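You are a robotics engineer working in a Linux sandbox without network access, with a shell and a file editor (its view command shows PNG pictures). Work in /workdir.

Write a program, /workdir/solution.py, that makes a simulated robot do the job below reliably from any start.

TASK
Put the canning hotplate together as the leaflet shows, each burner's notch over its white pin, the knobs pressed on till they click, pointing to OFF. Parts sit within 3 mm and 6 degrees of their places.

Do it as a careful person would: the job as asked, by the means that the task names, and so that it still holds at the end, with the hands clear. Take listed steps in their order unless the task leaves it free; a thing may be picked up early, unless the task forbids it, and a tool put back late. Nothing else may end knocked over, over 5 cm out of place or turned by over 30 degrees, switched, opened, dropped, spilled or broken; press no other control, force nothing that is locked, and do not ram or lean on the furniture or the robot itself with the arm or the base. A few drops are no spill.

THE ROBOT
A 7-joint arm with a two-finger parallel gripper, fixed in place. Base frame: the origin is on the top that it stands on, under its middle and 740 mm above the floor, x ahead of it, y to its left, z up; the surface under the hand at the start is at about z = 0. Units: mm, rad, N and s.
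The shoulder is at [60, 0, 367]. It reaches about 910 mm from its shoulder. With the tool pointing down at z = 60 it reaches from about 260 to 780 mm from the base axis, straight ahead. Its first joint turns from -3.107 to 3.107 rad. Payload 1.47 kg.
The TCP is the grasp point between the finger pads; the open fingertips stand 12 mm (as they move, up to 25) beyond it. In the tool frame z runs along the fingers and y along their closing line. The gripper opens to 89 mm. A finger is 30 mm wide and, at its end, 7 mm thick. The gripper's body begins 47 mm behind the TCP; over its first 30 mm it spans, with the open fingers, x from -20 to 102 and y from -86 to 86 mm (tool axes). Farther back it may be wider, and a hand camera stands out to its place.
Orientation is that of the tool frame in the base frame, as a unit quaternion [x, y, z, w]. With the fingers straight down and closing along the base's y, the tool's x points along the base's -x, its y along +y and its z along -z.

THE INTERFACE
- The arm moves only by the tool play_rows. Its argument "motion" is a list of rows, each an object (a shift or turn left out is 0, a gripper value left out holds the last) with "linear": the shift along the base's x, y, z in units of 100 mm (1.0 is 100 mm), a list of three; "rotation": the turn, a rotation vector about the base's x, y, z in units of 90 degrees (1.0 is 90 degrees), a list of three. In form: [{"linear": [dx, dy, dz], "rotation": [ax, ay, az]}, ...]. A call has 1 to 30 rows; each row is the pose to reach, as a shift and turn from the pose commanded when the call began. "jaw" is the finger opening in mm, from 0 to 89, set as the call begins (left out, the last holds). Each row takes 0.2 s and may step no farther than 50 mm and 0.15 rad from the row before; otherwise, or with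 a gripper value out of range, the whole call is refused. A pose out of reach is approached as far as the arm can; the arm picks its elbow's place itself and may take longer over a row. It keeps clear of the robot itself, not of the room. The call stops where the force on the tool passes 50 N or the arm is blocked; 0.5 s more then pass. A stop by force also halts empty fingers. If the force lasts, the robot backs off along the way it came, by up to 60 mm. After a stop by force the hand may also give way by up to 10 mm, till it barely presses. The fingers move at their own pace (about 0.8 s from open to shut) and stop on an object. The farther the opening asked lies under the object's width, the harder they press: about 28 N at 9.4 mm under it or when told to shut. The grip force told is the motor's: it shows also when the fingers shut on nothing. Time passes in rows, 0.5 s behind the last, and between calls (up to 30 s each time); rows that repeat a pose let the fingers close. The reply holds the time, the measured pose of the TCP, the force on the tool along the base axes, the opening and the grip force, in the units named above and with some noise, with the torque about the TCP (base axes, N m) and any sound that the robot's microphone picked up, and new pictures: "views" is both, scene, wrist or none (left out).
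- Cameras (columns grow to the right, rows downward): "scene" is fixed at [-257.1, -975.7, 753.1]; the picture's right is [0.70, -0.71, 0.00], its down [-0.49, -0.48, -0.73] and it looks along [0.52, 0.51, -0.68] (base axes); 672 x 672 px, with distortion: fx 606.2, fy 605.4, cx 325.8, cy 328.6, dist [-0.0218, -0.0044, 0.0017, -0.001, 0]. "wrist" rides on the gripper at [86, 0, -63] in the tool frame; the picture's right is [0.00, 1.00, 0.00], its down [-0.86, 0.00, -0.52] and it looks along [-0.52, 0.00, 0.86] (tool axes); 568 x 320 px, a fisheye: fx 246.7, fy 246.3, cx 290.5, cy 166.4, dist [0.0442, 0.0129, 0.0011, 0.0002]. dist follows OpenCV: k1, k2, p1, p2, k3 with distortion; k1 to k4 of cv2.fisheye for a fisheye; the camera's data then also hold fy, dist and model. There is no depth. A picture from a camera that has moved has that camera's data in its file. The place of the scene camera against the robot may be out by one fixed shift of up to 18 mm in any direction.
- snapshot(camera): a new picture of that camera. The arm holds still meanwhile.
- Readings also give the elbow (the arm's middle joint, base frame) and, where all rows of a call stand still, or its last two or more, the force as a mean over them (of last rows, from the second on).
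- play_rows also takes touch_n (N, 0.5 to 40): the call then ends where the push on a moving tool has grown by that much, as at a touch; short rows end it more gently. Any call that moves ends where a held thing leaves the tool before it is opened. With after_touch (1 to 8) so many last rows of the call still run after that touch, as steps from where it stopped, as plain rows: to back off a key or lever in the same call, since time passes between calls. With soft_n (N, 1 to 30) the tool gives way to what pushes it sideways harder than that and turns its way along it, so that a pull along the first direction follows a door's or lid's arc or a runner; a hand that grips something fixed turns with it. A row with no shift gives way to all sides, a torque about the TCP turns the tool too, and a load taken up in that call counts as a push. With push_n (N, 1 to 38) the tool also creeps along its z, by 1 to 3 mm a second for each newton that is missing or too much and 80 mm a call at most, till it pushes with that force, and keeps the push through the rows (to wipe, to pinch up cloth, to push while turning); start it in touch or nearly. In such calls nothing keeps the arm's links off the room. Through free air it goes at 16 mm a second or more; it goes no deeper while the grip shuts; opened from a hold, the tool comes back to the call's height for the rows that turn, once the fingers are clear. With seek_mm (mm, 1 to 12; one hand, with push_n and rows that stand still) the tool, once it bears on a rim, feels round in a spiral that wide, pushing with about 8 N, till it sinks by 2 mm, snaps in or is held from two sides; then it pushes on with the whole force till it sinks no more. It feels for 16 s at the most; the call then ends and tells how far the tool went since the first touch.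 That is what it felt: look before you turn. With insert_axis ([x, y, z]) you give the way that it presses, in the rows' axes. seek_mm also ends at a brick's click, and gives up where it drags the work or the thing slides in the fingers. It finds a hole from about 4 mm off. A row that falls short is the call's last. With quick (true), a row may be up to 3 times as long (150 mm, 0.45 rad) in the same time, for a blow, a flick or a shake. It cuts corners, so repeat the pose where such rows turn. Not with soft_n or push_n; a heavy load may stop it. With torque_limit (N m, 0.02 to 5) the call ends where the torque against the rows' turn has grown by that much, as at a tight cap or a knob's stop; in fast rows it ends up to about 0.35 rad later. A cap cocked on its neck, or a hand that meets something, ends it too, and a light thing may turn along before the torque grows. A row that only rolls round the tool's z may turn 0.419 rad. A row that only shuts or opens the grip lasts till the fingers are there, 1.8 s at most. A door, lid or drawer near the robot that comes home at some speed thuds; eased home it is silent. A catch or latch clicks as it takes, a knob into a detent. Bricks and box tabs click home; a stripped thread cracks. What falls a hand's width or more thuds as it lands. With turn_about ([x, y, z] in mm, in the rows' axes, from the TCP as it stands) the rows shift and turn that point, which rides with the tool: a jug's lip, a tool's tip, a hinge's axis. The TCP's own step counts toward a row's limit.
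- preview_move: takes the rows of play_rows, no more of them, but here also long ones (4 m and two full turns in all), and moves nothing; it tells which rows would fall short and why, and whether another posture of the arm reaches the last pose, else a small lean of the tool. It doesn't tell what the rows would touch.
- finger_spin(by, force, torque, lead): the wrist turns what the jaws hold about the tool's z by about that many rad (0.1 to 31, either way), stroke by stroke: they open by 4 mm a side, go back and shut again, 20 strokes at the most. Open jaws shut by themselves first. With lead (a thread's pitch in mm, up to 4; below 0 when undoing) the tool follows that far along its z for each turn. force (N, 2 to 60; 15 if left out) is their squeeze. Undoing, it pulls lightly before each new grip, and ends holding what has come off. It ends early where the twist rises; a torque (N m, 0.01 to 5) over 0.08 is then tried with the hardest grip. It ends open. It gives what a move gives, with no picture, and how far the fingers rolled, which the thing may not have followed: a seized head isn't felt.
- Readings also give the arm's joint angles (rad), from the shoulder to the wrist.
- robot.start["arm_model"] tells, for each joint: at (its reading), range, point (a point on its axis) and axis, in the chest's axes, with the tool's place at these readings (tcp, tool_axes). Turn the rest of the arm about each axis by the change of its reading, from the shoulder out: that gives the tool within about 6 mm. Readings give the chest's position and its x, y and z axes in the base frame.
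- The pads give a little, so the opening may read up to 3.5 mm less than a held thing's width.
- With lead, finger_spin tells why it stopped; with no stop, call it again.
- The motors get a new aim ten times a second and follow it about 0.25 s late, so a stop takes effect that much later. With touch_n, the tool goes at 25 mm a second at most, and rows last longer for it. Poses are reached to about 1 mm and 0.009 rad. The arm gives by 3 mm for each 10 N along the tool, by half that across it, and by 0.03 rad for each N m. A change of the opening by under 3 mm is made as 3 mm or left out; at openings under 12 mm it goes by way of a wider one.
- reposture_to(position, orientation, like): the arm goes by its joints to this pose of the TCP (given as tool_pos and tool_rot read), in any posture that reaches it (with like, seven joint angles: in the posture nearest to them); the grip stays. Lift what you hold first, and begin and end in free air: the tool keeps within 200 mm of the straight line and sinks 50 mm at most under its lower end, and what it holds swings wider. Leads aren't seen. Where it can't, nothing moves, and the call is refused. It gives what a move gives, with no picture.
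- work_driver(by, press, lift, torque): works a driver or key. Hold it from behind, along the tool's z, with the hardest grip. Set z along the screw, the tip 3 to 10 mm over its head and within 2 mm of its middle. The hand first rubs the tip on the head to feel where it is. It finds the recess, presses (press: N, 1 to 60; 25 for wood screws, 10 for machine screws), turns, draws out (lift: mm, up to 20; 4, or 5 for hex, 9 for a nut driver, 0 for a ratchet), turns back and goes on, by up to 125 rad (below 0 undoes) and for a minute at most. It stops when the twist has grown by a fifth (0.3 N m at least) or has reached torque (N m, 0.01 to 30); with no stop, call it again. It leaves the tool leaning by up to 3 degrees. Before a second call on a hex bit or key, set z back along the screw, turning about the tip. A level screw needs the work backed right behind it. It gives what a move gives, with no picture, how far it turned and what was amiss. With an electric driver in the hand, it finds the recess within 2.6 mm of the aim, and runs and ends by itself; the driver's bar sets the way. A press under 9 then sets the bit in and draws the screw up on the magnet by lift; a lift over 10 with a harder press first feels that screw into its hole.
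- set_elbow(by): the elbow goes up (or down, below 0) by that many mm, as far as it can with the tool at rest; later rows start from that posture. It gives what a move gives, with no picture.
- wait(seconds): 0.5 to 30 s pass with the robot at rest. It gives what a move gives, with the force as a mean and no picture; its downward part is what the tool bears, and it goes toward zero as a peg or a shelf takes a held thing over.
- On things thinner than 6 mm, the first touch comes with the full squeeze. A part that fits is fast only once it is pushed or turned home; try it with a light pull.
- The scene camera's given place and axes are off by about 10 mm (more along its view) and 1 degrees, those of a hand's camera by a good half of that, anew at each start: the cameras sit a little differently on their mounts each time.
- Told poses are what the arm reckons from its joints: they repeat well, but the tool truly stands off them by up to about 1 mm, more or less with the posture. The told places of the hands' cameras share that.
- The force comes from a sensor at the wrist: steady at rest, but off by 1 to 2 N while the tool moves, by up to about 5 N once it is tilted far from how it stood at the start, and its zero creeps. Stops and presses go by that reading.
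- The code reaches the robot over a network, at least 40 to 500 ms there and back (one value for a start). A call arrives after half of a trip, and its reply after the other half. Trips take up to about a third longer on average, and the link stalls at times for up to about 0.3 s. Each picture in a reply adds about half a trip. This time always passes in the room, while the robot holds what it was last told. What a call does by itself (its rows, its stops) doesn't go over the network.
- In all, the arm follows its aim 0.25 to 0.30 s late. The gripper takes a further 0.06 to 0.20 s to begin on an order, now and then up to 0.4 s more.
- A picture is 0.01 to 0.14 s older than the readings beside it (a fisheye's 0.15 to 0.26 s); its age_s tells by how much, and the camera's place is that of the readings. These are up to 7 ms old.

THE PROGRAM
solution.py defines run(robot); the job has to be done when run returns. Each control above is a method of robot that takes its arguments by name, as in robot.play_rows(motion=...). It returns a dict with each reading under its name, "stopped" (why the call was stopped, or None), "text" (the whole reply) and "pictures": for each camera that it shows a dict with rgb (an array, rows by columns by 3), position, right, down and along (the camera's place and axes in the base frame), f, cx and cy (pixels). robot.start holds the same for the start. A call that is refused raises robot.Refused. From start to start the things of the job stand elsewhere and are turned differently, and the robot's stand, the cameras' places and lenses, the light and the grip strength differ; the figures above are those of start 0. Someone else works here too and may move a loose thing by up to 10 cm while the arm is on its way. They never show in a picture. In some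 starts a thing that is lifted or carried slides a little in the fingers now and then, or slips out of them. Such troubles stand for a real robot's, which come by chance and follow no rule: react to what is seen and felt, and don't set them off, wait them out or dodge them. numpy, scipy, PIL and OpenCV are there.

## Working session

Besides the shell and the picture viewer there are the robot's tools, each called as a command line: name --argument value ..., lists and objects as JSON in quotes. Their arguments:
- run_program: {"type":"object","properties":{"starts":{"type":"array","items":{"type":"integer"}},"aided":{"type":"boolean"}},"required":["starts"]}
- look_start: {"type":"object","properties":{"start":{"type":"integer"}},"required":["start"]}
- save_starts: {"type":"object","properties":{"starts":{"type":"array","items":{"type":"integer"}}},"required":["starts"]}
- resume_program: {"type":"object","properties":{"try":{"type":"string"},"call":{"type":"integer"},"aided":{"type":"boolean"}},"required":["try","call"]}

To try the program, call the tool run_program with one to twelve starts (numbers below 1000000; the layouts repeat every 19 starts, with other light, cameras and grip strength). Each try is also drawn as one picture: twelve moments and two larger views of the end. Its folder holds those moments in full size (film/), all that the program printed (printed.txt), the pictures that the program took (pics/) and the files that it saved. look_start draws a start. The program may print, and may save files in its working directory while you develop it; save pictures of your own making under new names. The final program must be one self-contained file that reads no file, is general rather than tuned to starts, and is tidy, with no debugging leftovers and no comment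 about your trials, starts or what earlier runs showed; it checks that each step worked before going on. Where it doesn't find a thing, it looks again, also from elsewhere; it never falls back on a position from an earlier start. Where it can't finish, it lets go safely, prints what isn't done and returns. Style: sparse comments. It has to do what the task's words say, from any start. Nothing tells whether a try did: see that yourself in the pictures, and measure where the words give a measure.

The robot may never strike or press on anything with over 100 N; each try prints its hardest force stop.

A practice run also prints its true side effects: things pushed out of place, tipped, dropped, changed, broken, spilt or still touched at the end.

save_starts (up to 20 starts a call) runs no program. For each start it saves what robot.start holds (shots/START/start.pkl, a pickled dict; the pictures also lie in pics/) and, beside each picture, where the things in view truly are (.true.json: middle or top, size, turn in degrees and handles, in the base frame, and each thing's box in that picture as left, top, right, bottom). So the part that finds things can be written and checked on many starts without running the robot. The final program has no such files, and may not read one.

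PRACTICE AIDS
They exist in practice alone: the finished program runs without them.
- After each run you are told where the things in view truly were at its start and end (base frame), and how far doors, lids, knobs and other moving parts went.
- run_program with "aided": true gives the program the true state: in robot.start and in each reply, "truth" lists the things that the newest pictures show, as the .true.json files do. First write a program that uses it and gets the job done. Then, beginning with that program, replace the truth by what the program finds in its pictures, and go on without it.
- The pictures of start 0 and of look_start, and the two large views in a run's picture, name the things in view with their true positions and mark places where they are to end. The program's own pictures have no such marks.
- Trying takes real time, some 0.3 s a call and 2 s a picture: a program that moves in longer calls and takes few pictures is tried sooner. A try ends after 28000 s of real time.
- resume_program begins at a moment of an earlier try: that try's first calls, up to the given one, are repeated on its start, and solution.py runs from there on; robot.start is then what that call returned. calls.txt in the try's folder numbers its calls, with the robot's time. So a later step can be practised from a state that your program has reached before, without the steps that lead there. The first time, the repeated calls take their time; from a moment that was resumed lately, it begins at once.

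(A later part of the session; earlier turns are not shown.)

```bash
cd /workdir; cat src/30_parts.py src/40_arm.py
```

```text
# ---------------------------------------------------------------- the things

STEP = 1.5  # mm to a cell of a picture laid out flat
DEGREES = np.arange(360) * DEG
Grip = namedtuple("Grip", "entry held cost")  # the tool in the part's frame, before and after the fingers shut


class Shape:
    """A thing with its origin under its middle: convex solids, a tone that sets it off, and marks on it."""
    tone, solids = None, ()

    def marks(self, eye):
        return []

    def edges(self, eye):
        groups = []
        for solid in self.solids if self.tone else ():
            points, outward = solid.outline(eye)
            free = np.ones(len(points), bool)
            for other, step in product(self.solids, (.2, 1.5)):
                if other is not solid:
                    free &= np.isinf(other.entry(eye, points + outward * step))
            groups.append((points[free], outward[free], np.ones(free.sum(), bool)))
        for points, tangents in self.marks(eye):
            groups.append((points, unit(np.cross(tangents, eye - points)), np.zeros(len(points), bool)))
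        return [np.concatenate(column) for column in zip(*groups)]


class Hotplate(Shape):
    """Origin on its top, midway between the burners; x points to its back. It is known by its grommets."""
    tone = staticmethod(darkness)
    HEIGHT, PITCH = 58, 64.5
    seats = np.array([[0, 86., 0], [0, -86., 0]])
    stems = seats + (-111, 0, 0)

    def __init__(self):
        corners = [(x, y, 0) for x, y in product((-self.PITCH, self.PITCH), repeat=2)]
        self.grommets = np.vstack([seat + corners for seat in self.seats])
        self.solids = [lathe([(9.4, 0), (8.4, 5)], at, 24) for at in self.grommets]
        self.body = [lathe([(28.5, 0), (28.5, 12)], at, 16) for at in self.seats]
        self.body.append(block((-145, 85), (-180, 180), (-45, -3), 999))

    def bulk(self, T):
        """Its body and what stands on it, the table under it and the leaflet behind it."""
        things = [box(T, (-145, 85), (-180, 180), (-self.HEIGHT, 0)),
                  box(T, (-2000, 2000), (-2000, 2000), (-400, -self.HEIGHT)),
                  box(T @ pose((122, 0, -self.HEIGHT), (0, 20 * DEG, 0)), (0, 60), (-242, 242), (0, 285))]
        for places, radius, height in ((self.seats, 28.5, 12), (self.stems, 3, 14), (self.grommets, 9, 5)):
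            things += [post(T @ pose(at), radius, (0, height)) for at in places]
        return things


class Part(Shape):
    """width: between the pads. drop: how far over its place it is clear of it. symmetry: equal ways round.
    sag: how much lower it may come to hang in the fingers.
    rests: how it may lie after a fall: its turn about its axis (None: as seen), its tip, and in how many directions.
    steepest: leaning farther, it is first set upright by its rim, which is at the height rim_at."""
    name, radius, height, width, drop, symmetry, sag = "", 0, 0, 0, 0, 1, 8
    rests, steepest, rim_at = [], 18 * DEG, None
    tilt_slack, yaw_slack, least_score = 2, .01, .6

    def bulk(self, T):
        return [post(T, self.radius, (0, self.height))]

    def in_the_way(self):
        """What of it the fingers must not touch."""
        return []

    def grip(self, at, yaw, lean, depth, cost=0., slant=(0, 0, 0)):
        """The pads shut on the point, with their tips that far beyond it. Coming at a slant, they tip the part."""
        held = hand(yaw, lean * DEG) @ pose(UP * (depth - fingertip(self.width)))
        return Grip(pose(at, np.multiply(slant, DEG)) @ held, pose(at) @ held, cost + (lean / 25) ** 2)

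    @cached_property
    def grips(self):
        grips = self.possible_grips()
        room = clearance([g.held for g in grips], hand_points(self.width), self.in_the_way() + [floor(0)])
        return [g for g, spare in zip(grips, room) if spare > 1.4]

    @cached_property
    def points(self):
        return np.vstack([solid.points[::3] for solid in self.solids])

    def guesses(self, view, level, middle, half, loosely=False):
        """Poses at which it may stand on that level, the likeliest first."""
        points, colours, seen = view.flat(level + self.sighted_at, middle, half + 1.5 * self.radius, STEP)
        score, yaw = self.likeness(colours, seen)
        yaw, least = np.broadcast_to(yaw, seen.shape), self.least_score / (3 if loosely else 1)
        return [upright(*points[at][:2], level, yaw[at]) for at in peaks(score * seen, least, 12, 3)]

    def likeness(self, colours, seen):
        tone, r = self.tone(colours), self.radius
        contrast = mean_over(tone, 0, r - 2, STEP) - mean_over(tone, r + 4, r + 10, STEP)
        hue = mean_over(self.coloured(colours), .5 * r, r - 2, STEP)
        return np.clip(contrast / .4, 0, 1) * hue * (.3 + roundness(colours, r, STEP)), 0.

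    def colour_share(self, T, view):
        points = apply(T, self.face)
        return np.mean(self.coloured(view.colours(view.project(points[None]))) & view.shows(points))

    def settle(self, T, views, slack=None, **options):
        """Its pose near T, and how well the views bear it out."""
        slack = (8, 8, 2, self.tilt_slack, self.tilt_slack, 8) if slack is None else slack
        return fit(self, T, views, (*slack[:5], min(slack[5], self.yaw_slack)), **options)

    def agreement(self, T, view, others=()):
        return fit(self, T, [view], (.1,) * 6, (2,), others)[1]

    def first_fit(self, guess, view, others):
        return self.settle(guess, [view], others=others)

    def middle(self, T):
        return apply(T, UP * self.height / 2)

    def foot(self, T):
        return np.r_[self.middle(T)[:2], apply(T, self.points)[:, 2].min()]

    def resting(self, T, foot):
        return pose(foot - self.foot(T)) @ T

    def way_up(self, T, views):
        return T

    def fallen_fit(self, guess, views, others):
        """Tries the ways in which it may have come to lie, upright among them."""
        def fitted(T, reaches):
            return fit(self, T, views, (8, 8, 2 * len(views), 8, 8, 20), reaches, others, pose(self.middle(T)))

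        foot = self.foot(guess)
        starts = [self.first_fit(self.resting(np.eye(4), foot), views[-1], others)[0], guess]
        for turn, tip, count in self.rests:
            for way in np.arange(count) * 2 * np.pi / count:
                yaw = heading(guess) - way if turn is None else turn * DEG
                starts.append(self.resting(spun(way) @ pose(turn=(0, tip * DEG, 0)) @ spun(yaw), foot))
        rough = sorted((fitted(T, (12, 6, 3)) for T in starts), key=match_of)
        T, match = max((fitted(T, (5, 3, 2, 2)) for T, _ in rough[-4:]), key=match_of)
        T = self.way_up(T, views)
        if tilt(T) < self.steepest:
            return self.settle(self.first_fit(T, views[-1], others)[0], views, others=others)
        return fitted(T, (3, 2))[0], match

    def rim_grips(self, T):
        """For a fallen part: poses of the tool across its rim that keep off the ground, and their costs."""
        rim, axis, width = apply(T, UP * self.rim_at), T[:3, 2], 2 * self.radius
        ways = list(product((0, np.pi), (-28, -20, -10, 0, 15, 30, 45, 60), (-10.5, -6, 0, 6, 10.5), (1, 3, 5, 8)))
        level = [hand(np.arctan2(axis[1], axis[0]) + side, lean * DEG)
                 @ pose((aside, 0, depth - fingertip(width))) for side, lean, aside, depth in ways]
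        tools = np.vstack([pose(rim, axis * turn * DEG) @ level for turn in range(-90, 90, 10)])
        costs = np.tile([(aside / 10) ** 2 + (8 - depth) ** 2 / 25 for *_, aside, depth in ways], 18)
        free = clearance(tools, hand_points(width, width + 14), [floor(self.foot(T)[2])]) > 1.3
        return tools[free], costs[free]


class Ring(Part):
    name, radius, height, width, drop, symmetry = "drip ring", 58, 16, 5, 21, 24
    tilt_slack, least_score = 1, .52
    rests, steepest = [(0, 15, 6), (0, 35, 10)], 70 * DEG

    def __init__(self):
        self.solids = [lathe([(31, 0), (58, 5.5), (58, 16)])]
        self.sighted_at, self.face = 16, circle(44, 4, 24)

    def marks(self, eye):
        hole = circle(30.9, 1, 72)
        hole = hole[norm((hole + (eye - hole) * 15 / (eye[2] - 1))[:, :2]) < 54]
        return [(points, np.cross(UP, points)) for points in (circle(56.4, 16, 60), circle(57.9, 16, 60), hole)]

    def coloured(self, rgb):
        return np.abs(redness(rgb)) < .33

    def likeness(self, colours, seen):
        return roundness(colours, 56.5, STEP), 0.

    def bulk(self, T):
        return [post(T, 58, (0, 5)), post(T, 58, (0, 16), 55)]

    def possible_grips(self):
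        return [self.grip((56, 0, 12), yaw * DEG, lean, 4 - abs(lean) / 4, abs(lean) / 10 + slant / 8, (0, slant, 0))
                for yaw, lean, slant in product((-90, 90), (-8, 0, 8), (0, 6, 13, 20))]


class Disc(Part):
    """A head or cap. Its outline is much the same upside down, so its face has to tell which way up it is."""

    def way_up(self, T, views):
        over = T @ pose(UP * 2 * self.rim_at, (np.pi, 0, 0))
        sides = [(unit(apply(inv(T), view.eye) - UP * self.rim_at)[2], view) for view in views]
        votes = [side * self.topness(T if side > 0 else over, view) for side, view in sides if abs(side) > .6]
        say('      votes', self.name, round(tilt(T) / DEG), np.round(votes, 2).tolist())  # DEV
        return over if sum(votes) < 0 and abs(T[2, 2]) > .5 else T


class Head(Disc):
    """Its notch lies along x, midway between two of the flame slots, which are 15 degrees apart."""
    tone = staticmethod(yellowness)
    height, drop, rim_at = 22, 10, 16
    rests = [(0, 38, 8), (0, 90, 8), (0, 180, 1)]

    def __init__(self, size, radius):
        self.name, self.radius, self.width = size + " burner head", radius, 2 * radius
        self.solids = [lathe([(radius, 10), (radius, 22)]), lathe([(9.8, 0), (9.8, 10)], sides=24)]
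        self.sighted_at, self.face = 17, circle(.75 * radius, 22, 25)

    def coloured(self, rgb):
        return (yellowness(rgb) > .3) & (redness(rgb) < .6)

    def bulk(self, T):
        """Slimmer than it is: the fingers that bring its cap end right beside it."""
        return [post(T, self.radius - 4, (0, self.height - 2))]

    def possible_grips(self):
        return [self.grip(UP * self.rim_at, yaw * DEG, lean, depth, (2.5 - depth) / 4 + .4 * abs(np.sin(yaw * DEG)))
                for yaw, lean, depth in product(range(0, 360, 15), (-24, -12, 0, 12, 24), (2.5, .5, -1.5))
                if abs(wrap(yaw, 180)) <= 60]

    def rim(self, T, view):
        """For each degree round its top: whether it is in sight, how it stands out, and the phase of the slots."""
        band = apply(T, around(DEGREES, self.radius - np.arange(1.3, 4, .5)[:, None], self.height))
        tones, seen = np.log(view.colours(view.project(band)).mean(0) + 30), view.shows(band[2])
        change = tones - median_filter(tones, (45, 1), mode="wrap")
        return seen, norm(change), np.clip(change[:, :2].mean(1), -.3, .3) * np.exp(24j * DEGREES)

    def topness(self, T, view):
        """Only its top has slots."""
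        slots = np.abs(uniform_filter1d(self.rim(T, view)[2], 45, mode="wrap"))
        return np.log(np.median(slots) / .008 + .05)

    def notch(self, T, views):
        """The turn from T to the notch, set right by the slots, and how clearly the notch shows."""
        gaps, slots, weight = np.zeros(360), 0., np.full(360, .3)
        for view in views:
            seen, change, phases = self.rim(T, view)
            seen = seen / (norm(view.eye - T[:3, 3]) / 150) ** 2
            gaps += seen * median_filter(change, int(5 / self.radius / DEG), mode="wrap")
            slots += seen @ phases
            weight += seen
        gaps = uniform_filter1d(gaps / weight, int(5 / self.radius / DEG), mode="wrap")
        best = DEGREES[np.argmax(gaps)]
        rival = gaps[np.abs(wrap(DEGREES - best)) > 25 * DEG].max()
        return wrap(best + wrap(np.angle(slots) / 24 - best, 15 * DEG)), gaps.max() / (rival + .02)

    def settle(self, T, views, slack=None, **options):
        T, match = super().settle(T, views, slack, **options)
        turn, clarity = self.notch(T, views)
        if slack is not None and (clarity < 1.5 or abs(turn) < 7 * DEG):
            turn = wrap(turn, 15 * DEG) * min(1, slack[5] / 3)
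        return T @ spun(turn), match


class Cap(Disc):
    tone = staticmethod(darkness)
    height, drop, symmetry, rim_at = 16, 6, 24, 9.7
    rests = [(0, 90, 8), (0, 180, 1)]

    def __init__(self, size, radius):
        self.name, self.radius, self.width = size + " burner cap", radius, 2 * radius
        self.solids = [lathe([(radius, 6), (radius, 13.6), (radius * .6, 15.3), (1, 16)]),
                       lathe([(.44 * radius, 0), (.44 * radius, 6)], sides=24)]
        self.sighted_at, self.face = 10, circle(.7 * radius, 15, 24)

    def marks(self, eye):
        crease = circle(self.radius, 13.6, 32)
        crease = crease[crease[:, :2] @ eye[:2] > self.radius * (self.radius + .4 * eye[2])]
        return [(crease, np.cross(UP, crease))] if eye[2] > 0 else []

    def topness(self, T, view):
        """Its top is smooth, while the stub under it shows as a circle."""
        rays = apply(T, around(DEGREES[::10, None], np.arange(0, .8 * self.radius, .5), 13.6))
        tones = uniform_filter1d(np.log(view.colours(view.project(rays)).mean(-1) + 30), 2, axis=0, mode="wrap")
        kinks = np.abs(tones[:, 6:] + tones[:, :-6] - 2 * tones[:, 3:-3]).max(1)
        return np.log(.19 / (np.median(kinks) + .01))

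    def coloured(self, rgb):
        return (np.ptp(rgb, axis=-1) < 20 + .2 * rgb.mean(-1)) & (rgb.mean(-1) < 150)

    def possible_grips(self):
        return [self.grip(UP * self.rim_at, 0, lean, 3.2 - abs(lean) / 7) for lean in (-24, -12, 0, 12, 24)]


class Support(Part):
    tone = staticmethod(darkness)
    name, radius, height, width, drop, symmetry, sag = "pan support", 96, 48, 5.8, 5, 4, 50
    tilt_slack, yaw_slack, least_score = 5, 8, .4
    rests, steepest = [(None, 14, 6), (None, 30, 8)], 60 * DEG
    coloured = Cap.coloured

    def __init__(self):
        p = Hotplate.PITCH
        quarter = [block((p - 3.45, p + 3.45), (-p - 3.45, p + 3.45), (31, 38.9)),
                   lathe([(2.5, 0), (4, 1.3), (4, 31)], (p, p, 0), 16), block((34.2, 68), (-2.75, 2.75), (36.8, 48))]
        self.solids = [Solid(apply(spun(k * np.pi / 2), s.corners), 4) for s in quarter for k in range(4)]
        self.sighted_at = 35
        self.face = np.array([apply(spun(k * np.pi / 2), (p, y, 35)) for k in range(4) for y in range(-60, 61, 12)])

    def likeness(self, colours, seen):
        thin = cv2.morphologyEx(darkness(colours), cv2.MORPH_TOPHAT, np.ones((13, 13)))
        thin = (np.minimum(thin, .6) / .6 * seen).astype(np.float32)
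        yaws, scores = np.arange(0, 90, 2) * DEG, []
        for yaw in yaws:
            grid = polar_grid(105, STEP) * np.exp(-1j * yaw)
            beside = np.abs(np.maximum(np.abs(grid.real), np.abs(grid.imag)) - Hotplate.PITCH)
            bars, gaps = beside < 2.5, (beside > 10) & (beside < 13)
            scores.append(cv2.filter2D(thin, -1, bars / bars.sum() - gaps / gaps.sum()))
        return np.max(scores, 0), yaws[np.argmax(scores, 0)]

    def bulk(self, T):
        return [box(T, *zip(s.corners.min(0), s.corners.max(0))) for s in self.solids]

    def in_the_way(self):
        return self.bulk(np.eye(4))[:8]

    def possible_grips(self):
        ways = product((40, 44, 48), (0, np.pi), range(-40, 41, 10), (7, 3, 0), (-12, 0, 12))
        return [self.grip((r, 0, 42.5), yaw, lean, depth, (r - 44) / 10 + (7 - depth) / 6 + abs(slant) / 6, (slant, 0, 0))
                for r, yaw, lean, depth, slant in ways]


class Knob(Part):
    """Its white stripe lies along x."""
    tone = staticmethod(redness)
    name, radius, height, width, drop, rim_at = "knob", 17, 26, 11.8, 12, 3
    tilt_slack, yaw_slack, least_score = 10, 20, .4
    rests, steepest = [(90, 118, 10), (0, 93, 10)], 45 * DEG

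    def __init__(self):
        fin = [(sx * x, sy * y, z) for sx, sy in product((-1, 1), repeat=2)
               for x, y, z in ((15.8, 5.7, 4), (15.8, 5.7, 24.7), (14.5, 4.4, 26.2))]
        self.solids = [lathe([(17, 0), (17, 4.5), (14, 8.2)]), Solid(fin, 2)]
        self.sighted_at, self.face = 10, circle(11, 8, 24)
        self.stripe = np.arange(4, 14.1, 1.5)[:, None] * (1, 0, 0) + UP * 26.2

    def coloured(self, rgb):
        return redness(rgb) > .55

    def marks(self, eye):
        return [(self.stripe + (0, y, 0), self.stripe * (1, 0, 0)) for y in (-1.5, 1.5) if eye[2] > 60]

    def in_the_way(self):
        return [post(np.eye(4), 17, (0, 5)), post(np.eye(4), 14.5, (0, 8.2))]

    def possible_grips(self):
        return [self.grip((0, 0, 19), yaw, lean, depth, (8.5 - depth) / 3.5 + .4 * abs(slant), (slant, 0, 0))
                for yaw, lean, depth, slant in product((0, np.pi), range(-32, 33, 8), (8.5, 6.5, 4.5, 2.5, .5),
                                                       (-10, -5, 0, 5, 10))]

    def whiteness(self, T, view):
        ends = apply(T, [self.stripe, self.stripe * (-1, 1, 1)])
        return np.diff(redness(view.colours(view.project(ends))).mean(1))[0]

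    def first_fit(self, guess, view, others):
        """Tries the fin all ways round; the stripe tells which end is which."""
        fits = [self.settle(guess @ spun(k * np.pi / 4), [view], reaches=(6, 4, 2), others=others) for k in range(8)]
        return self.settle(max(fits, key=lambda f: f[1] + self.whiteness(f[0], view))[0], [view], others=others)


# ---------------------------------------------------------------- the arm

FOLDED = 3.1  # the elbow's joint is not bent farther than this


class Trouble(Exception):
    """A step did not work."""


class PlateMoved(Trouble):
    """The hotplate has to be found anew."""


class Chain:
    """The arm's kinematics, for many poses at once."""

    def __init__(self, start):
        model = start["arm_model"]
        chest = pose(start["chest position"], rotvec(np.array(start["chest axes"]).T))
        self.at, self.limits = np.array(model["at"]), np.array(model["range"])
        self.points, self.axes = apply(chest, model["point"]), unit(model["axis"] @ chest[:3, :3].T)
        self.tool = chest @ pose(model["tcp"], rotvec(np.array(model["tool_axes"]).T))
        self.base = self.points[0] * (1, 1, 0)

    def azimuth(self, points):
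        return np.arctan2(points[..., 1] - self.base[1], points[..., 0] - self.base[0])

    def outward(self, T):
        return around(self.azimuth(T[:3, 3]))

    def forward(self, joints):
        T, points, axes = np.tile(np.eye(4), (len(joints), 1, 1)), [], []
        for point, axis, change in zip(self.points, self.axes, (joints - self.at).T):
            points.append(T[:, :3, :3] @ point + T[:, :3, 3])
            axes.append(T[:, :3, :3] @ axis)
            link = np.tile(np.eye(4), (len(joints), 1, 1))
            link[:, :3, :3] = rot(change[:, None] * axis)
            link[:, :3, 3] = point - link[:, :3, :3] @ point
            T = T @ link
        return T @ self.tool, np.stack(points, 1), np.stack(axes, 1)

    def solve(self, tools):
        """Joint angles with the elbow up, and by how many mm they miss."""
        tools = np.asarray(tools)
        azimuth = self.azimuth(tools[:, :3, 3] - 247 * tools[:, :3, 2])
        like = np.tile([0, .2, 0, 2.2, 0, .8, 0], (len(tools), 1))
        like[:, 0], like[:, 6] = azimuth, wrap(azimuth - np.arctan2(tools[:, 1, 0], tools[:, 0, 0]))
        joints = like.copy()
        for step in range(24):
            now, points, axes = self.forward(joints)
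            error = np.c_[(tools - now)[:, :3, 3] / 300, rotvec(tools @ inv(now))][..., None]
            Jt = np.concatenate([np.cross(axes, now[:, None, :3, 3] - points) / 300, axes], 2)
            J = Jt.transpose(0, 2, 1)
            back = Jt @ inv(J @ Jt + 3e-4 * np.eye(6))
            pull = (like - joints)[..., None] * np.array([0, 0, .3, 0, .15, 0, 0])[:, None] * (step < 18)
            change = (back @ (error - J @ pull) + pull)[..., 0]
            change /= np.maximum(1, np.abs(change).max(1, keepdims=True) / .4)
            joints = np.clip(joints + change, *self.limits.T)
        return joints, 300 * norm(error[..., 0])

    def strain(self, tools):
        """0 for an easy pose, about 1 near the end of a joint's travel, infinite out of reach."""
        joints, miss = self.solve(tools)
        spare = np.c_[(2.92 - np.abs(joints[:, 6])) / .6, (joints[:, 3] - .6) / .5, (FOLDED - joints[:, 3]) / .15,
                      (1.3 - np.abs(joints[:, 2])) / 1., (1.9 - np.abs(joints[:, 4])) / 1.4,
                      np.abs(joints[:, 5]) / .4 + .2]
        return np.where((miss < 1) & (spare.min(1) > 0), np.maximum(1 - spare, 0) ** 2 @ (1, 1, 3, 1, 1, 1), np.inf)

    def wrists(self, tools):
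        return self.forward(self.solve(tools)[0])[1][:, 5]

    def roll(self, T):
        """The hand's turn about the vertical, from the direction of the arm."""
        return wrap(heading(T @ pose(turn=(np.pi, 0, 0))) - self.azimuth(T[:3, 3]))

    def bowed(self, ends, bow):
        """Poses between two postures, as many as a swing round the base needs, and that much farther out."""
        count = max(int(abs(ends[1, 0] - ends[0, 0]) / (60 * DEG)), bool(bow))
        shares = np.linspace(0, 1, count + 2)[1:-1]
        tools = self.forward(ends[0] + shares[:, None] * (ends[1] - ends[0]))[0] if count else []
        return [pose(self.outward(T) * bow * np.sin(np.pi * share)) @ T for T, share in zip(tools, shares)]

    def path(self, postures):
        """The tool's poses as the joints go straight from each posture to the next."""
        steps = [np.linspace(a, b, int(norm((b - a) * (45, 40, 25, 30, 20, 20, 10))) + 2) for a, b in pairwise(postures)]
        return self.forward(np.vstack(steps))[0]


def line(A, B, step):
    """Poses along the straight line from A to B, at most step mm apart."""
    count = int(max(distance(A, B) / step, angle(A, B) / .1)) + 1
    return [nudged(A, offset(A, B) * share) for share in np.arange(1, count + 1) / count]


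class Arm:
    """Short moves are rows. Long ones go by the joints, since rows let the elbow wander off."""

    def __init__(self, robot):
        self.robot, self.reply, self.chain = robot, robot.start, Chain(robot.start)
        self.clicks, self.balked = 0, []  # the clicks heard so far, and poses that could not be got to

    @property
    def tool(self):
        return tool_pose(self.reply)

    @property
    def width(self):
        return self.reply["width"]

    def call(self, control, **arguments):
        """Returns why the call stopped early, if it did."""
        try:
            self.reply = control(**arguments)
        except self.robot.Refused as refusal:
            say('REFUSED', refusal)  # DEV
            return f"refused: {refusal}"
        self.clicks += any(row.startswith("heard") and "snap" in row for row in self.reply["text"].splitlines())
        if 'heard' in self.reply['text']: say('heard', extra(self.reply))  # DEV
        return self.reply["stopped"]

    def hold(self, rows=1, **options):
        return self.call(self.robot.play_rows, motion=[{}] * rows, **options)

    def play(self, poses, **options):
        for first in range(0, len(poses), 30):
            here = self.tool
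            rows = [{"linear": ((T - here)[:3, 3] / 100).tolist(),
                     "rotation": (rotvec(T @ inv(here)) / (np.pi / 2)).tolist()} for T in poses[first:first + 30]]
            if stopped := self.call(self.robot.play_rows, motion=rows, **options):
                return stopped
        return self.short_of(poses[-1])

    def short_of(self, goal):
        return "out of reach" if distance(self.tool, goal) > 6 or angle(self.tool, goal) > .06 else None

    def glide(self, goal, step, **options):
        return self.play(line(self.tool, goal, step) + [goal], **options)

    def swing(self, goal, posture):
        t0, q0 = self.reply['t'], np.array(self.reply['joint angles'])  # DEV
        stopped = self.call(self.robot.reposture_to, position=goal[:3, 3].tolist(), like=posture.tolist(),
                            orientation=Rotation.from_matrix(goal[:3, :3]).as_quat().tolist())
        if stopped or abs(posture - self.reply['joint angles']).max() > .2 or self.reply['t'] - t0 - np.abs(posture - q0).max() / .9 > 4: say('SWING', stopped, self.reply['t'] - t0, q0, posture, self.reply['joint angles'])  # DEV
        if stopped and stopped.startswith("refused"):
            return self.play(self.chain.path([np.array(self.reply["joint angles"]), posture])[1:])
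        return stopped or self.short_of(goal)

    def route(self, goal, points, obstacles, margin=16.):
        """Poses and postures up, across and down to the goal: the shortest way that keeps the points clear."""
        chain, here, now = self.chain, self.tool, np.array(self.reply["joint angles"])
        ends, room = np.array([here, goal]), clearance([here, goal], points, obstacles)
        folded = chain.solve(ends)[0][:, 3] > 2.85
        ways = product((0, 25, 50, 80, 120, 170, 230), (0, -60, 60, -130, 130), (0, 35, 80) if folded.any() else (0,))
        ways = sorted(ways, key=lambda way: 2 * way[0] + .7 * abs(way[1]) + way[2])
        best, least = None, margin / 2
        for way in [None] * int(norm((goal - here)[:2, 3]) < 180) + ways:
            stations = [goal]
            if way:
                rise, bow, out = way
                first, last = [pose(chain.outward(T) * out * near + UP * (ends[:, 2, 3].max() + rise - T[2, 3])) @ T
                               for T, near in zip(ends, folded)]
                stations = [first] * int(distance(here, first) > 3) + chain.bowed(chain.solve([first, last])[0], bow)
                stations += [last] * int(distance(last, goal) > 3) + [goal]
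            postures, miss = chain.solve(stations)
            if miss.max() > 1.5 or postures[:, 3].max() > FOLDED + .02:
                continue
            probes = chain.path([now, *postures])
            needed = np.minimum((room - 3 + .15 * norm(probes[:, None, :3, 3] - ends[:, :3, 3])).min(1), margin)
            lack = (needed - clearance(probes, points, obstacles, margin)).max()
            if lack < least:
                best, least = list(zip(stations, postures)), lack
                if lack <= 0:
                    break
        return best

    def go(self, goal, points, obstacles):
        stopped = "there is no free way"
        for _ in range(3):
            if route := self.route(goal, points, obstacles):
                stopped = next(filter(None, (self.swing(*station) for station in route)), None)
                break
            say('NO ROUTE')  # DEV
            if self.glide(raised(self.tool, 50), 25):
                break
        if stopped:
            self.balked.append(goal)
        return stopped
```

```bash
cd /workdir; cat src/50_find.py; sed -n 1,290p src/60_job.py
```

```text
# ---------------------------------------------------------------- finding things in pictures

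def ground_ahead(view, height):
    along = view.camera[:3, 2]
    return view.eye + along * (height - view.eye[2]) / along[2]


def find_hotplate(view, shape):
    """Matches the grommets' pattern, whose size tells how far off it is."""
    step = 1.5
    points, colours, seen = view.flat(shape.HEIGHT + 2, ground_ahead(view, shape.HEIGHT), 420, step)
    dark = darkness(colours)
    score = mean_over(dark, 5, 9, step) - np.maximum(mean_over(dark, 12, 17, step), mean_over(dark, 0, 3, step) - .3)
    spots = np.array([points[at] for at in peaks(score * seen, .35, 6, 30)]).reshape(-1, 3) @ (1, 1j, 0)
    pattern = shape.grommets @ (1, 1j, 0)
    best, least = None, 2.6 * 6
    for (a, b), (p, q) in product(product(spots, repeat=2), ((pattern[1], pattern[6]), (pattern[0], pattern[6]),
                                                             (pattern[1], pattern[7]), (pattern[0], pattern[7]))):
        turn = (b - a) / (q - p)
        if .75 < abs(turn) < 1.3:
            origin = a - turn * p
            gaps = np.abs((origin + turn * pattern)[:, None] - spots).min(1)
            cost = np.where(gaps < 6, gaps / 4, 6).sum()
            if cost < least:
                sight = (origin.real, origin.imag, shape.HEIGHT + 2) - view.eye
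                best, least = upright(*view.eye + sight / abs(turn) - 2 * UP, np.angle(turn)), cost
    return None if best is None else facing(view, best)


def facing(view, T):
    """The hotplate's pose turned the right way round: at the front its top goes on past the grommets."""
    def strip(xs):
        points = apply(T, list(product(xs, range(-168, 169, 8), [0])))
        return view.colours(view.project(points[None]))[0][view.shows(points)]

    top, front, back = strip((-78, -70, 70, 78)), strip(range(-138, -95, 6)), strip(range(138, 95, -6))
    if not len(top):
        return None
    unlike = [np.r_[norm(side - np.median(top, 0)), [70] * 20].mean() for side in (front, back)]
    return T @ spun(np.pi * np.argmin(unlike))


def calibrate(shape, T, views):
    """The hotplate's pose and the error of the camera's mount, from views of its grommets."""
    sigma = np.array([20, 20, 5, .3 * DEG, .3 * DEG, 5 * DEG, 6, 6, 12, DEG, DEG, DEG])
    x, seen_at = np.zeros(12), []
    for view in views:
        near = find_hotplate(view, shape)
        if near is not None and angle(near, T) < 20 * DEG:
            near, match = fit(shape, near, [view], (8, 8, 8, 2, 2, 2), (5, 4, 3, 2))
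            seen_at += [(view, near)] * int(match > .6)
    if len(seen_at) < 4:
        return T, np.eye(4), 0.
    for scale in (30, 5, 1.5, 1, 1):
        found = [find_edges(view, shape, near, 2) for view, near in seen_at]

        def residuals(x):
            return np.concatenate([misfit(view, nudged(T, x), f, nudged(view.told, x[6:]))
                                   for (view, _), f in zip(seen_at, found)])

        x = descend(residuals, np.concatenate([f[3] for f in found]), sigma, x, scale)
    return nudged(T, x), pose(x[6:9], x[9:]), np.mean(np.abs(residuals(x)) < 1.2)


# ---------------------------------------------------------------- looking round

LEVELS = (0, 8)  # on the table or on a board
Step = namedtuple("Step", "shape side place")  # the place is given in the hotplate's frame


class Item:
    """One of the parts: its pose where known, the views that tell it, and its step once that is done.

    home: where it was first taken up. upset: it has been handled or lost, so it may have fallen over."""

    def __init__(self, shape):
        self.shape, self.T, self.views, self.last_seen, self.step = shape, None, [], None, None
        self.home, self.upset = None, False

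    @property
    def middle(self):
        return self.shape.middle(self.T)

    @property
    def level(self):
        return self.shape.foot(self.T)[2]


class Bench:
    """What is known of the table, and the looking that tells it."""

    def __init__(self, arm, shapes):
        self.arm, self.mount = arm, np.eye(4)
        first = View(arm.reply, self.mount)
        self.camera = inv(first.tool) @ first.told
        self.hotplate, self.plate, self.items = Hotplate(), None, [Item(shape) for shape in shapes]

    def known(self, but=None):
        return [item for item in self.items if item is not but and item.T is not None]

    def placed(self):
        return [item for item in self.items if item.step]

    def obstacles(self, but=None):
        if self.plate is None:
            return STAND + [floor(262)]
        things = [thing for item in self.known(but) for thing in item.shape.bulk(item.T)]
        return STAND + self.hotplate.bulk(self.plate) + things

    def screens(self, but=None):
        """The other things, as far as they may hide something."""
        others = [(item.shape.solids, item.T, .97) for item in self.known(but) if not isinstance(item.shape, Ring)]
        return others + [(self.hotplate.body, self.plate, .97)]

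    def travel(self, goal):
        if stopped := self.arm.go(goal, hand_points(round(self.arm.width)), self.obstacles()):
            raise Trouble(f"the arm did not get there ({stopped})")

    def view(self, **options):
        self.arm.hold(views="wrist", **options)
        return View(self.arm.reply, self.mount)

    def look(self, target, span, roll=None, lean=15 * DEG, unlike=()):
        """A picture of the target from about that far off, near that roll and lean, and unlike those views."""
        chain = self.arm.chain
        roll = chain.roll(self.arm.tool) if roll is None else roll
        stands = np.array(list(product(np.arange(-135, 136, 15) * DEG, np.array([-26, -12, 0, 12, 24, 34]) * DEG,
                                       (1, 1.3, 1.7, 2.2))))
        tools = np.array([pose(target) @ hand(chain.azimuth(target) + r, l)
                          @ pose(-apply(self.camera, np.array([0, -.1, 1]) * span * s)) for r, l, s in stands])
        cost = .5 * np.abs(stands[:, 0] - roll) + 5 * (stands[:, 1] - lean) ** 2 + 2.5 * np.log(stands[:, 2])
        cost += chain.strain(tools) + np.maximum(25 - clearance(tools, hand_points(89), self.obstacles()), 0) / 2
        for view in unlike:
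            apart = norm(unit((tools @ self.camera)[:, :3, 3] - target) - unit(view.eye - target))
            cost += 2.5 * np.exp(-(apart / .45) ** 2)
        for _ in range(3):
            best = tools[np.argmin(cost)]
            if cost.min() < 7:
                with suppress(Trouble):
                    self.travel(best)
                    return self.view(jaw=89)
            cost += 4 * (norm(tools[:, :3, 3] - best[:3, 3]) < 50)
        raise Trouble("there is no place to look from")

    def find_plate(self):
        """Finds the hotplate, and learns from it how the camera sits on its mount."""
        if self.plate is not None:
            with suppress(PlateMoved):
                self.plate_in(self.look(self.plate[:3, 3], 300, 0, 24 * DEG))
                return
        chain, self.plate, self.mount = self.arm.chain, None, np.eye(4)
        self.arm.glide(raised(self.arm.tool, max(0, 335 - self.arm.tool[2, 3])), 40)
        here = chain.azimuth(self.arm.tool[:3, 3])
        azimuths = sorted(np.arange(-90, 91, 45) * DEG, key=lambda a: abs(a - here * .7))
        stands = ((260, 0, 24), (200, 105, 24), (260, 90, -26), (260, 0, -26), (200, -75, 24), (260, -120, -26))
        for radius, azimuth in product((440, 600), azimuths):
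            with suppress(Trouble):
                view = self.look(chain.base + around(azimuth, radius, 60), 400, 0, 24 * DEG)
                self.plate = find_hotplate(view, self.hotplate)
                if self.plate is None:
                    continue
                self.plate[2, 3] = Hotplate.HEIGHT
                views = [self.look(self.plate[:3, 3], span, roll * DEG, lean * DEG) for span, roll, lean in stands]
                self.plate, mount, match = calibrate(self.hotplate, self.plate, views)
                say('plate', self.plate[:3, 3], (rotvec(self.plate) / DEG).round(2).tolist(), mount[:3, 3], match)  # DEV
                if match > .7:
                    self.mount = mount
                    for item in self.placed():
                        item.T = self.plate @ item.step.place
                    return
            self.plate = None
        raise Trouble("the hotplate was not found")

    def plate_in(self, view, others=()):
        """The hotplate's pose as this picture has it."""
        plate, match = fit(self.hotplate, self.plate, [view], (1, 1, .7, .1, .1, .2), (4, 3, 2),
                           self.screens() + list(others))
        say('   plate', f'{match:.2f}', offset(self.plate, plate)[:3])  # DEV
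        if match < .4 or distance(plate, self.plate) > 3.5:
            raise PlateMoved("the hotplate is not where it was")
        return plate

    def may_lie(self, T):
        """On the table it cannot be in the hotplate or on the leaflet; higher up it is on the hotplate."""
        x, y, z = apply(inv(self.plate), T[:3, 3])
        if z > -30:
            return -160 < x < 100 and abs(y) < 195
        return not (-140 < x < 80 and abs(y) < 175) and not (x > 150 and abs(y) < 200)

    def refit(self, item, view, T):
        """The view shows the part near T. Its earlier views count too, unless it has moved since."""
        shape, others, views = item.shape, self.screens(item), item.views[-2:] + [view]
        item.views = [view]
        if item.T is not None and distance(item.T, T) < 25:
            joint = shape.settle(T, views, (5, 5, 5, 6, 6, 6), others=others)[0]
            if shape.agreement(joint, view, others) > shape.agreement(T, view, others) - .12:
                T, item.views = joint, views
        item.T, item.last_seen = T, T[:3, 3]

    def note(self, view, middle, half, wanted, levels=LEVELS):
        """Looks for the wanted parts in a picture, and returns those that it shows."""
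        shown = []
        for shape in dict.fromkeys(item.shape for item in wanted):
            kin = [item for item in wanted if item.shape is shape]
            fallen = any(item.upset for item in kin)
            guesses = [T for z in levels for T in shape.guesses(view, z, middle, half, fallen) if self.may_lie(T)]
            guesses += [item.T for item in kin if item.T is not None]
            others = [screen for screen in self.screens() if screen[0] is not shape.solids]
            fits = [shape.fallen_fit(T, [view], others) if fallen else shape.first_fit(T, view, others) for T in guesses]
            for T, match in sorted(fits, key=match_of, reverse=True):
                if not kin or match < .7 or shape.colour_share(T, view) < .5:
                    continue
                item = min(kin, key=lambda item: 160 if item.T is None else distance(item.T, T))
                alike = [other for other in self.known(item) if other.shape is shape
                         or (type(other.shape) is type(shape) and (other.step or match < .85))]
                if all(norm(other.middle - shape.middle(T)) > 25 for other in alike):
                    self.refit(item, view, T)
                    kin.remove(item)
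                    shown.append(item)
                    say('   sight', shape.name, item.T[:3, 3], f'tilt {tilt(item.T) / DEG:.0f} m {match:.2f} n {len(item.views)}', truth_of(self, item, item.T))  # DEV
        return shown

    def search(self, enough):
        """Looks over the table for the parts that are missing, from one place after another, till it has enough."""
        missing = [item for item in self.items if item.T is None]
        spots = [item.last_seen for item in missing if item.last_seen is not None]
        levels = LEVELS + (Hotplate.HEIGHT, Hotplate.HEIGHT + 12) * bool(spots)
        spots += list(apply(self.plate, [(x, y, -45) for x, y in (
            (-30, -340), (-30, 340), (-40, 0), (-230, -250), (-230, 250), (60, -480), (60, 480), (-300, 0))]))
        for (roll, span), spot in product(((-45, 380), (70, 280)), spots):
            if enough():
                return
            with suppress(Trouble):
                view = self.look(spot, span, roll * DEG, 24 * DEG)
                self.note(view, spot, 300, [item for item in missing if item.T is None], levels)

    def examine(self, item):
        """Takes a close look at the part, wherever it has got to."""
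        for attempt in range(4):
            self.search(lambda: item.T is not None)
            if item.T is None:
                break
            aim = item.middle
            view = self.look(aim, (125 + 1.3 * item.shape.radius) * (1 + attempt / 4), (None, 70 * DEG, -70 * DEG, 0)[attempt])
            if not self.note(view, aim, 150, [item], LEVELS if item.level < 35 else (item.level,)):
                item.T, item.upset = None, True
            elif norm(item.middle - aim) < 30:
                return
        raise Trouble(f"the {item.shape.name} was not found")

    def study(self, item):
        """Looks at a part from several sides, to tell which way up it lies."""
        views = item.views[-1:]
        for _ in range(2):
            views.append(self.look(item.middle, 125 + 1.3 * item.shape.radius, lean=5 * DEG, unlike=views))
        item.T, match = item.shape.fallen_fit(item.T, views, self.screens(item))
        item.views = views
        say('study', item.shape.name, item.T[:3, 3], f'tilt {tilt(item.T) / DEG:.0f} m {match:.2f}', truth_of(self, item, item.T))  # DEV
        if match < .5:
            item.T = None
            raise Trouble(f"it is not clear how the {item.shape.name} lies")


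# ---------------------------------------------------------------- the job

STANDOFF = 40  # the hand comes and goes along its fingers, from this far off
HOVER = 22


class Fitter(Bench):
    """Takes parts up and puts them in their places."""
    load = width = None  # the part in the hand, and its width between the pads
    held = taken_at = None  # the tool in that part's frame, and where it took the part

    def ease(self, tools, width, obstacles):
        """For each pose of the tool: how hard it is for the arm and how cramped, and the room round the hand."""
        backs = tools @ pose(-UP * STANDOFF)
        strain = np.maximum(self.arm.chain.strain(tools), self.arm.chain.strain(backs))
        for T in self.arm.balked:
            strain += 2 * (norm((tools - T)[:, :3, 3]) < 90) * (norm(rotvec(inv(T) @ tools)) < 14 * DEG)
        fine, points = np.isfinite(strain), hand_points(round(width), round(width) + 14)
        room = np.zeros(len(tools))
        room[fine] = np.minimum(*[clearance(frames[fine], points, obstacles, 10.) for frames in (tools, backs)])
        return strain + np.where(room > .8, ((10 - room) / 6) ** 2 + 4 * (room < 2), np.inf), room

    def plan(self, item, seat):
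        """The easiest grip that serves both where the part lies and at its seat, and how it is then seated."""
        shape, chain = item.shape, self.arm.chain
        turns = np.array([spun(2 * np.pi * k / shape.symmetry) for k in range(shape.symmetry)])

        def costs(T, grips):
            tools = (T @ turns @ np.array(grips)[:, None]).reshape(-1, 4, 4)
            cost = self.ease(tools, shape.width, self.obstacles(item))[0]
            return cost.reshape(len(grips), -1), np.array([chain.roll(T) for T in tools]).reshape(len(grips), -1)

        taking, roll_from = costs(item.T, [grip.entry for grip in shape.grips])
        putting, roll_to = costs(seat, [grip.held for grip in shape.grips])
        total = taking[:, :, None] + putting[:, None] + .15 * np.abs(roll_from[:, :, None] - roll_to[:, None])
        total += np.array([grip.cost for grip in shape.grips])[:, None, None]
        g, k, n = np.unravel_index(np.argmin(total), total.shape)
        say('plan', shape.name, f'cost {total[g, k, n]:.1f} = {shape.grips[g].cost:.1f} + {taking[g, k]:.1f} + {putting[g, n]:.1f}', 'rolls', round(roll_from[g, k] / DEG), round(roll_to[g, n] / DEG), 'lean', round(180 - tilt(shape.grips[g].entry) / DEG))  # DEV
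        return (turns[k], shape.grips[g], seat @ turns[n]) if np.isfinite(total[g, k, n]) else None

    def plan_righting(self, item):
        """Where the tool takes a fallen part, and where it lets go: leaning so that the part comes down upright."""
        shape, width, obstacles = item.shape, 2 * item.shape.radius, self.obstacles(item)
        tools, taking = shape.rim_grips(item.T)

        def effort(tools):  # at a wide lean the wrist comes down low
            wrists = self.arm.chain.wrists(tools)
            spare = np.min([gaps_to(obstacle, wrists) for obstacle in obstacles], 0)
            return np.where(spare > 65, self.ease(tools, width, obstacles)[0], np.inf)

        taking += effort(tools) / 2
        leans = np.arange(-24, 89, 8) * DEG
        hands = np.array([hand(0, lean) for lean in leans])
        parts = hands @ (inv(tools) @ item.T)[:, None]
        part_low = (parts[..., 2, :3] @ shape.points.T).min(-1) + parts[..., 2, 3]
        low = np.minimum(part_low, (hands[:, 2, :3] @ hand_points(width).T).min(-1) - 2)
        tips, drops = np.degrees(np.arccos(np.clip(parts[..., 2, 2], -1, 1))), part_low - low
        on_edge = 12 + np.abs(tips - 86) / 4 + drops / 2  # a disc can be stood on its edge, and then be taken anew
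        total = taking[:, None] + leans ** 2 + np.where(tips < 74, (tips / 25) ** 2 + drops / 10, on_edge)
        spots = [other.home for other in self.items if other.home is not None] + [shape.foot(item.T)]
        frames = np.array([pose(at, UP * yaw) for at in spots for yaw in np.arange(0, 360, 15) * DEG])
        crowding = sum(clearance(frames, circle(radius, 12, 24), obstacles) < 3 for radius in (20, 40, 60, 80))
        for k in np.argsort(total.min(0))[:4]:
            g = np.argmin(total[:, k])
            releases = frames @ raised(hands[k], -low[g, k])
            putting = effort(releases) + 2 * crowding
            putting += np.abs(norm(frames[:, :3, 3] - item.middle) - 150) / 300
            if np.isfinite(total[g, k] + putting.min()):
                n = np.argmin(putting)
                say('righting', f'lean {np.degrees(np.arccos(-tools[g][2, 2])):.0f} -> {leans[k] / DEG:.0f} tilt {tips[g, k]:.0f} drop {drops[g, k]:.0f} cost {taking[g]:.1f} {total[g, k]:.1f} {putting[n]:.1f}', frames[n][:3, 3])  # DEV
                return tools[g], releases[n], frames[n]
        say('no righting', item.middle, len(tools), np.isfinite(taking).sum(), np.isfinite(self.arm.chain.strain(tools)).sum(), self.ease(tools, width, obstacles)[1].max())  # DEV
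        raise Trouble(f"there is no way to set the {shape.name} upright")

    def holds(self):
        return abs(self.arm.width - self.width + .5) < 3 and self.arm.reply["grasp_force"] > 8

    def come_up(self, goal, width):
        self.width = width
        self.arm.hold(jaw=width + 14)
        self.travel(goal @ pose(-UP * STANDOFF))

    def grasp(self, item, goal, held):
        arm, near, item.upset = self.arm, goal @ pose(-UP * (STANDOFF - 8)), True
        touched = arm.play(line(arm.tool, near, 5) + line(near, goal, 5) + [goal], touch_n=6)
        for opening in () if touched else (self.width - 1, 0):
            arm.hold(jaw=opening)
        say('shut', arm.width, arm.reply['grasp_force'], touched, offset(goal, arm.tool) * [1, 1, 1, 57, 57, 57], arm.reply['ft_force'])  # DEV
        if touched or not self.holds():
```

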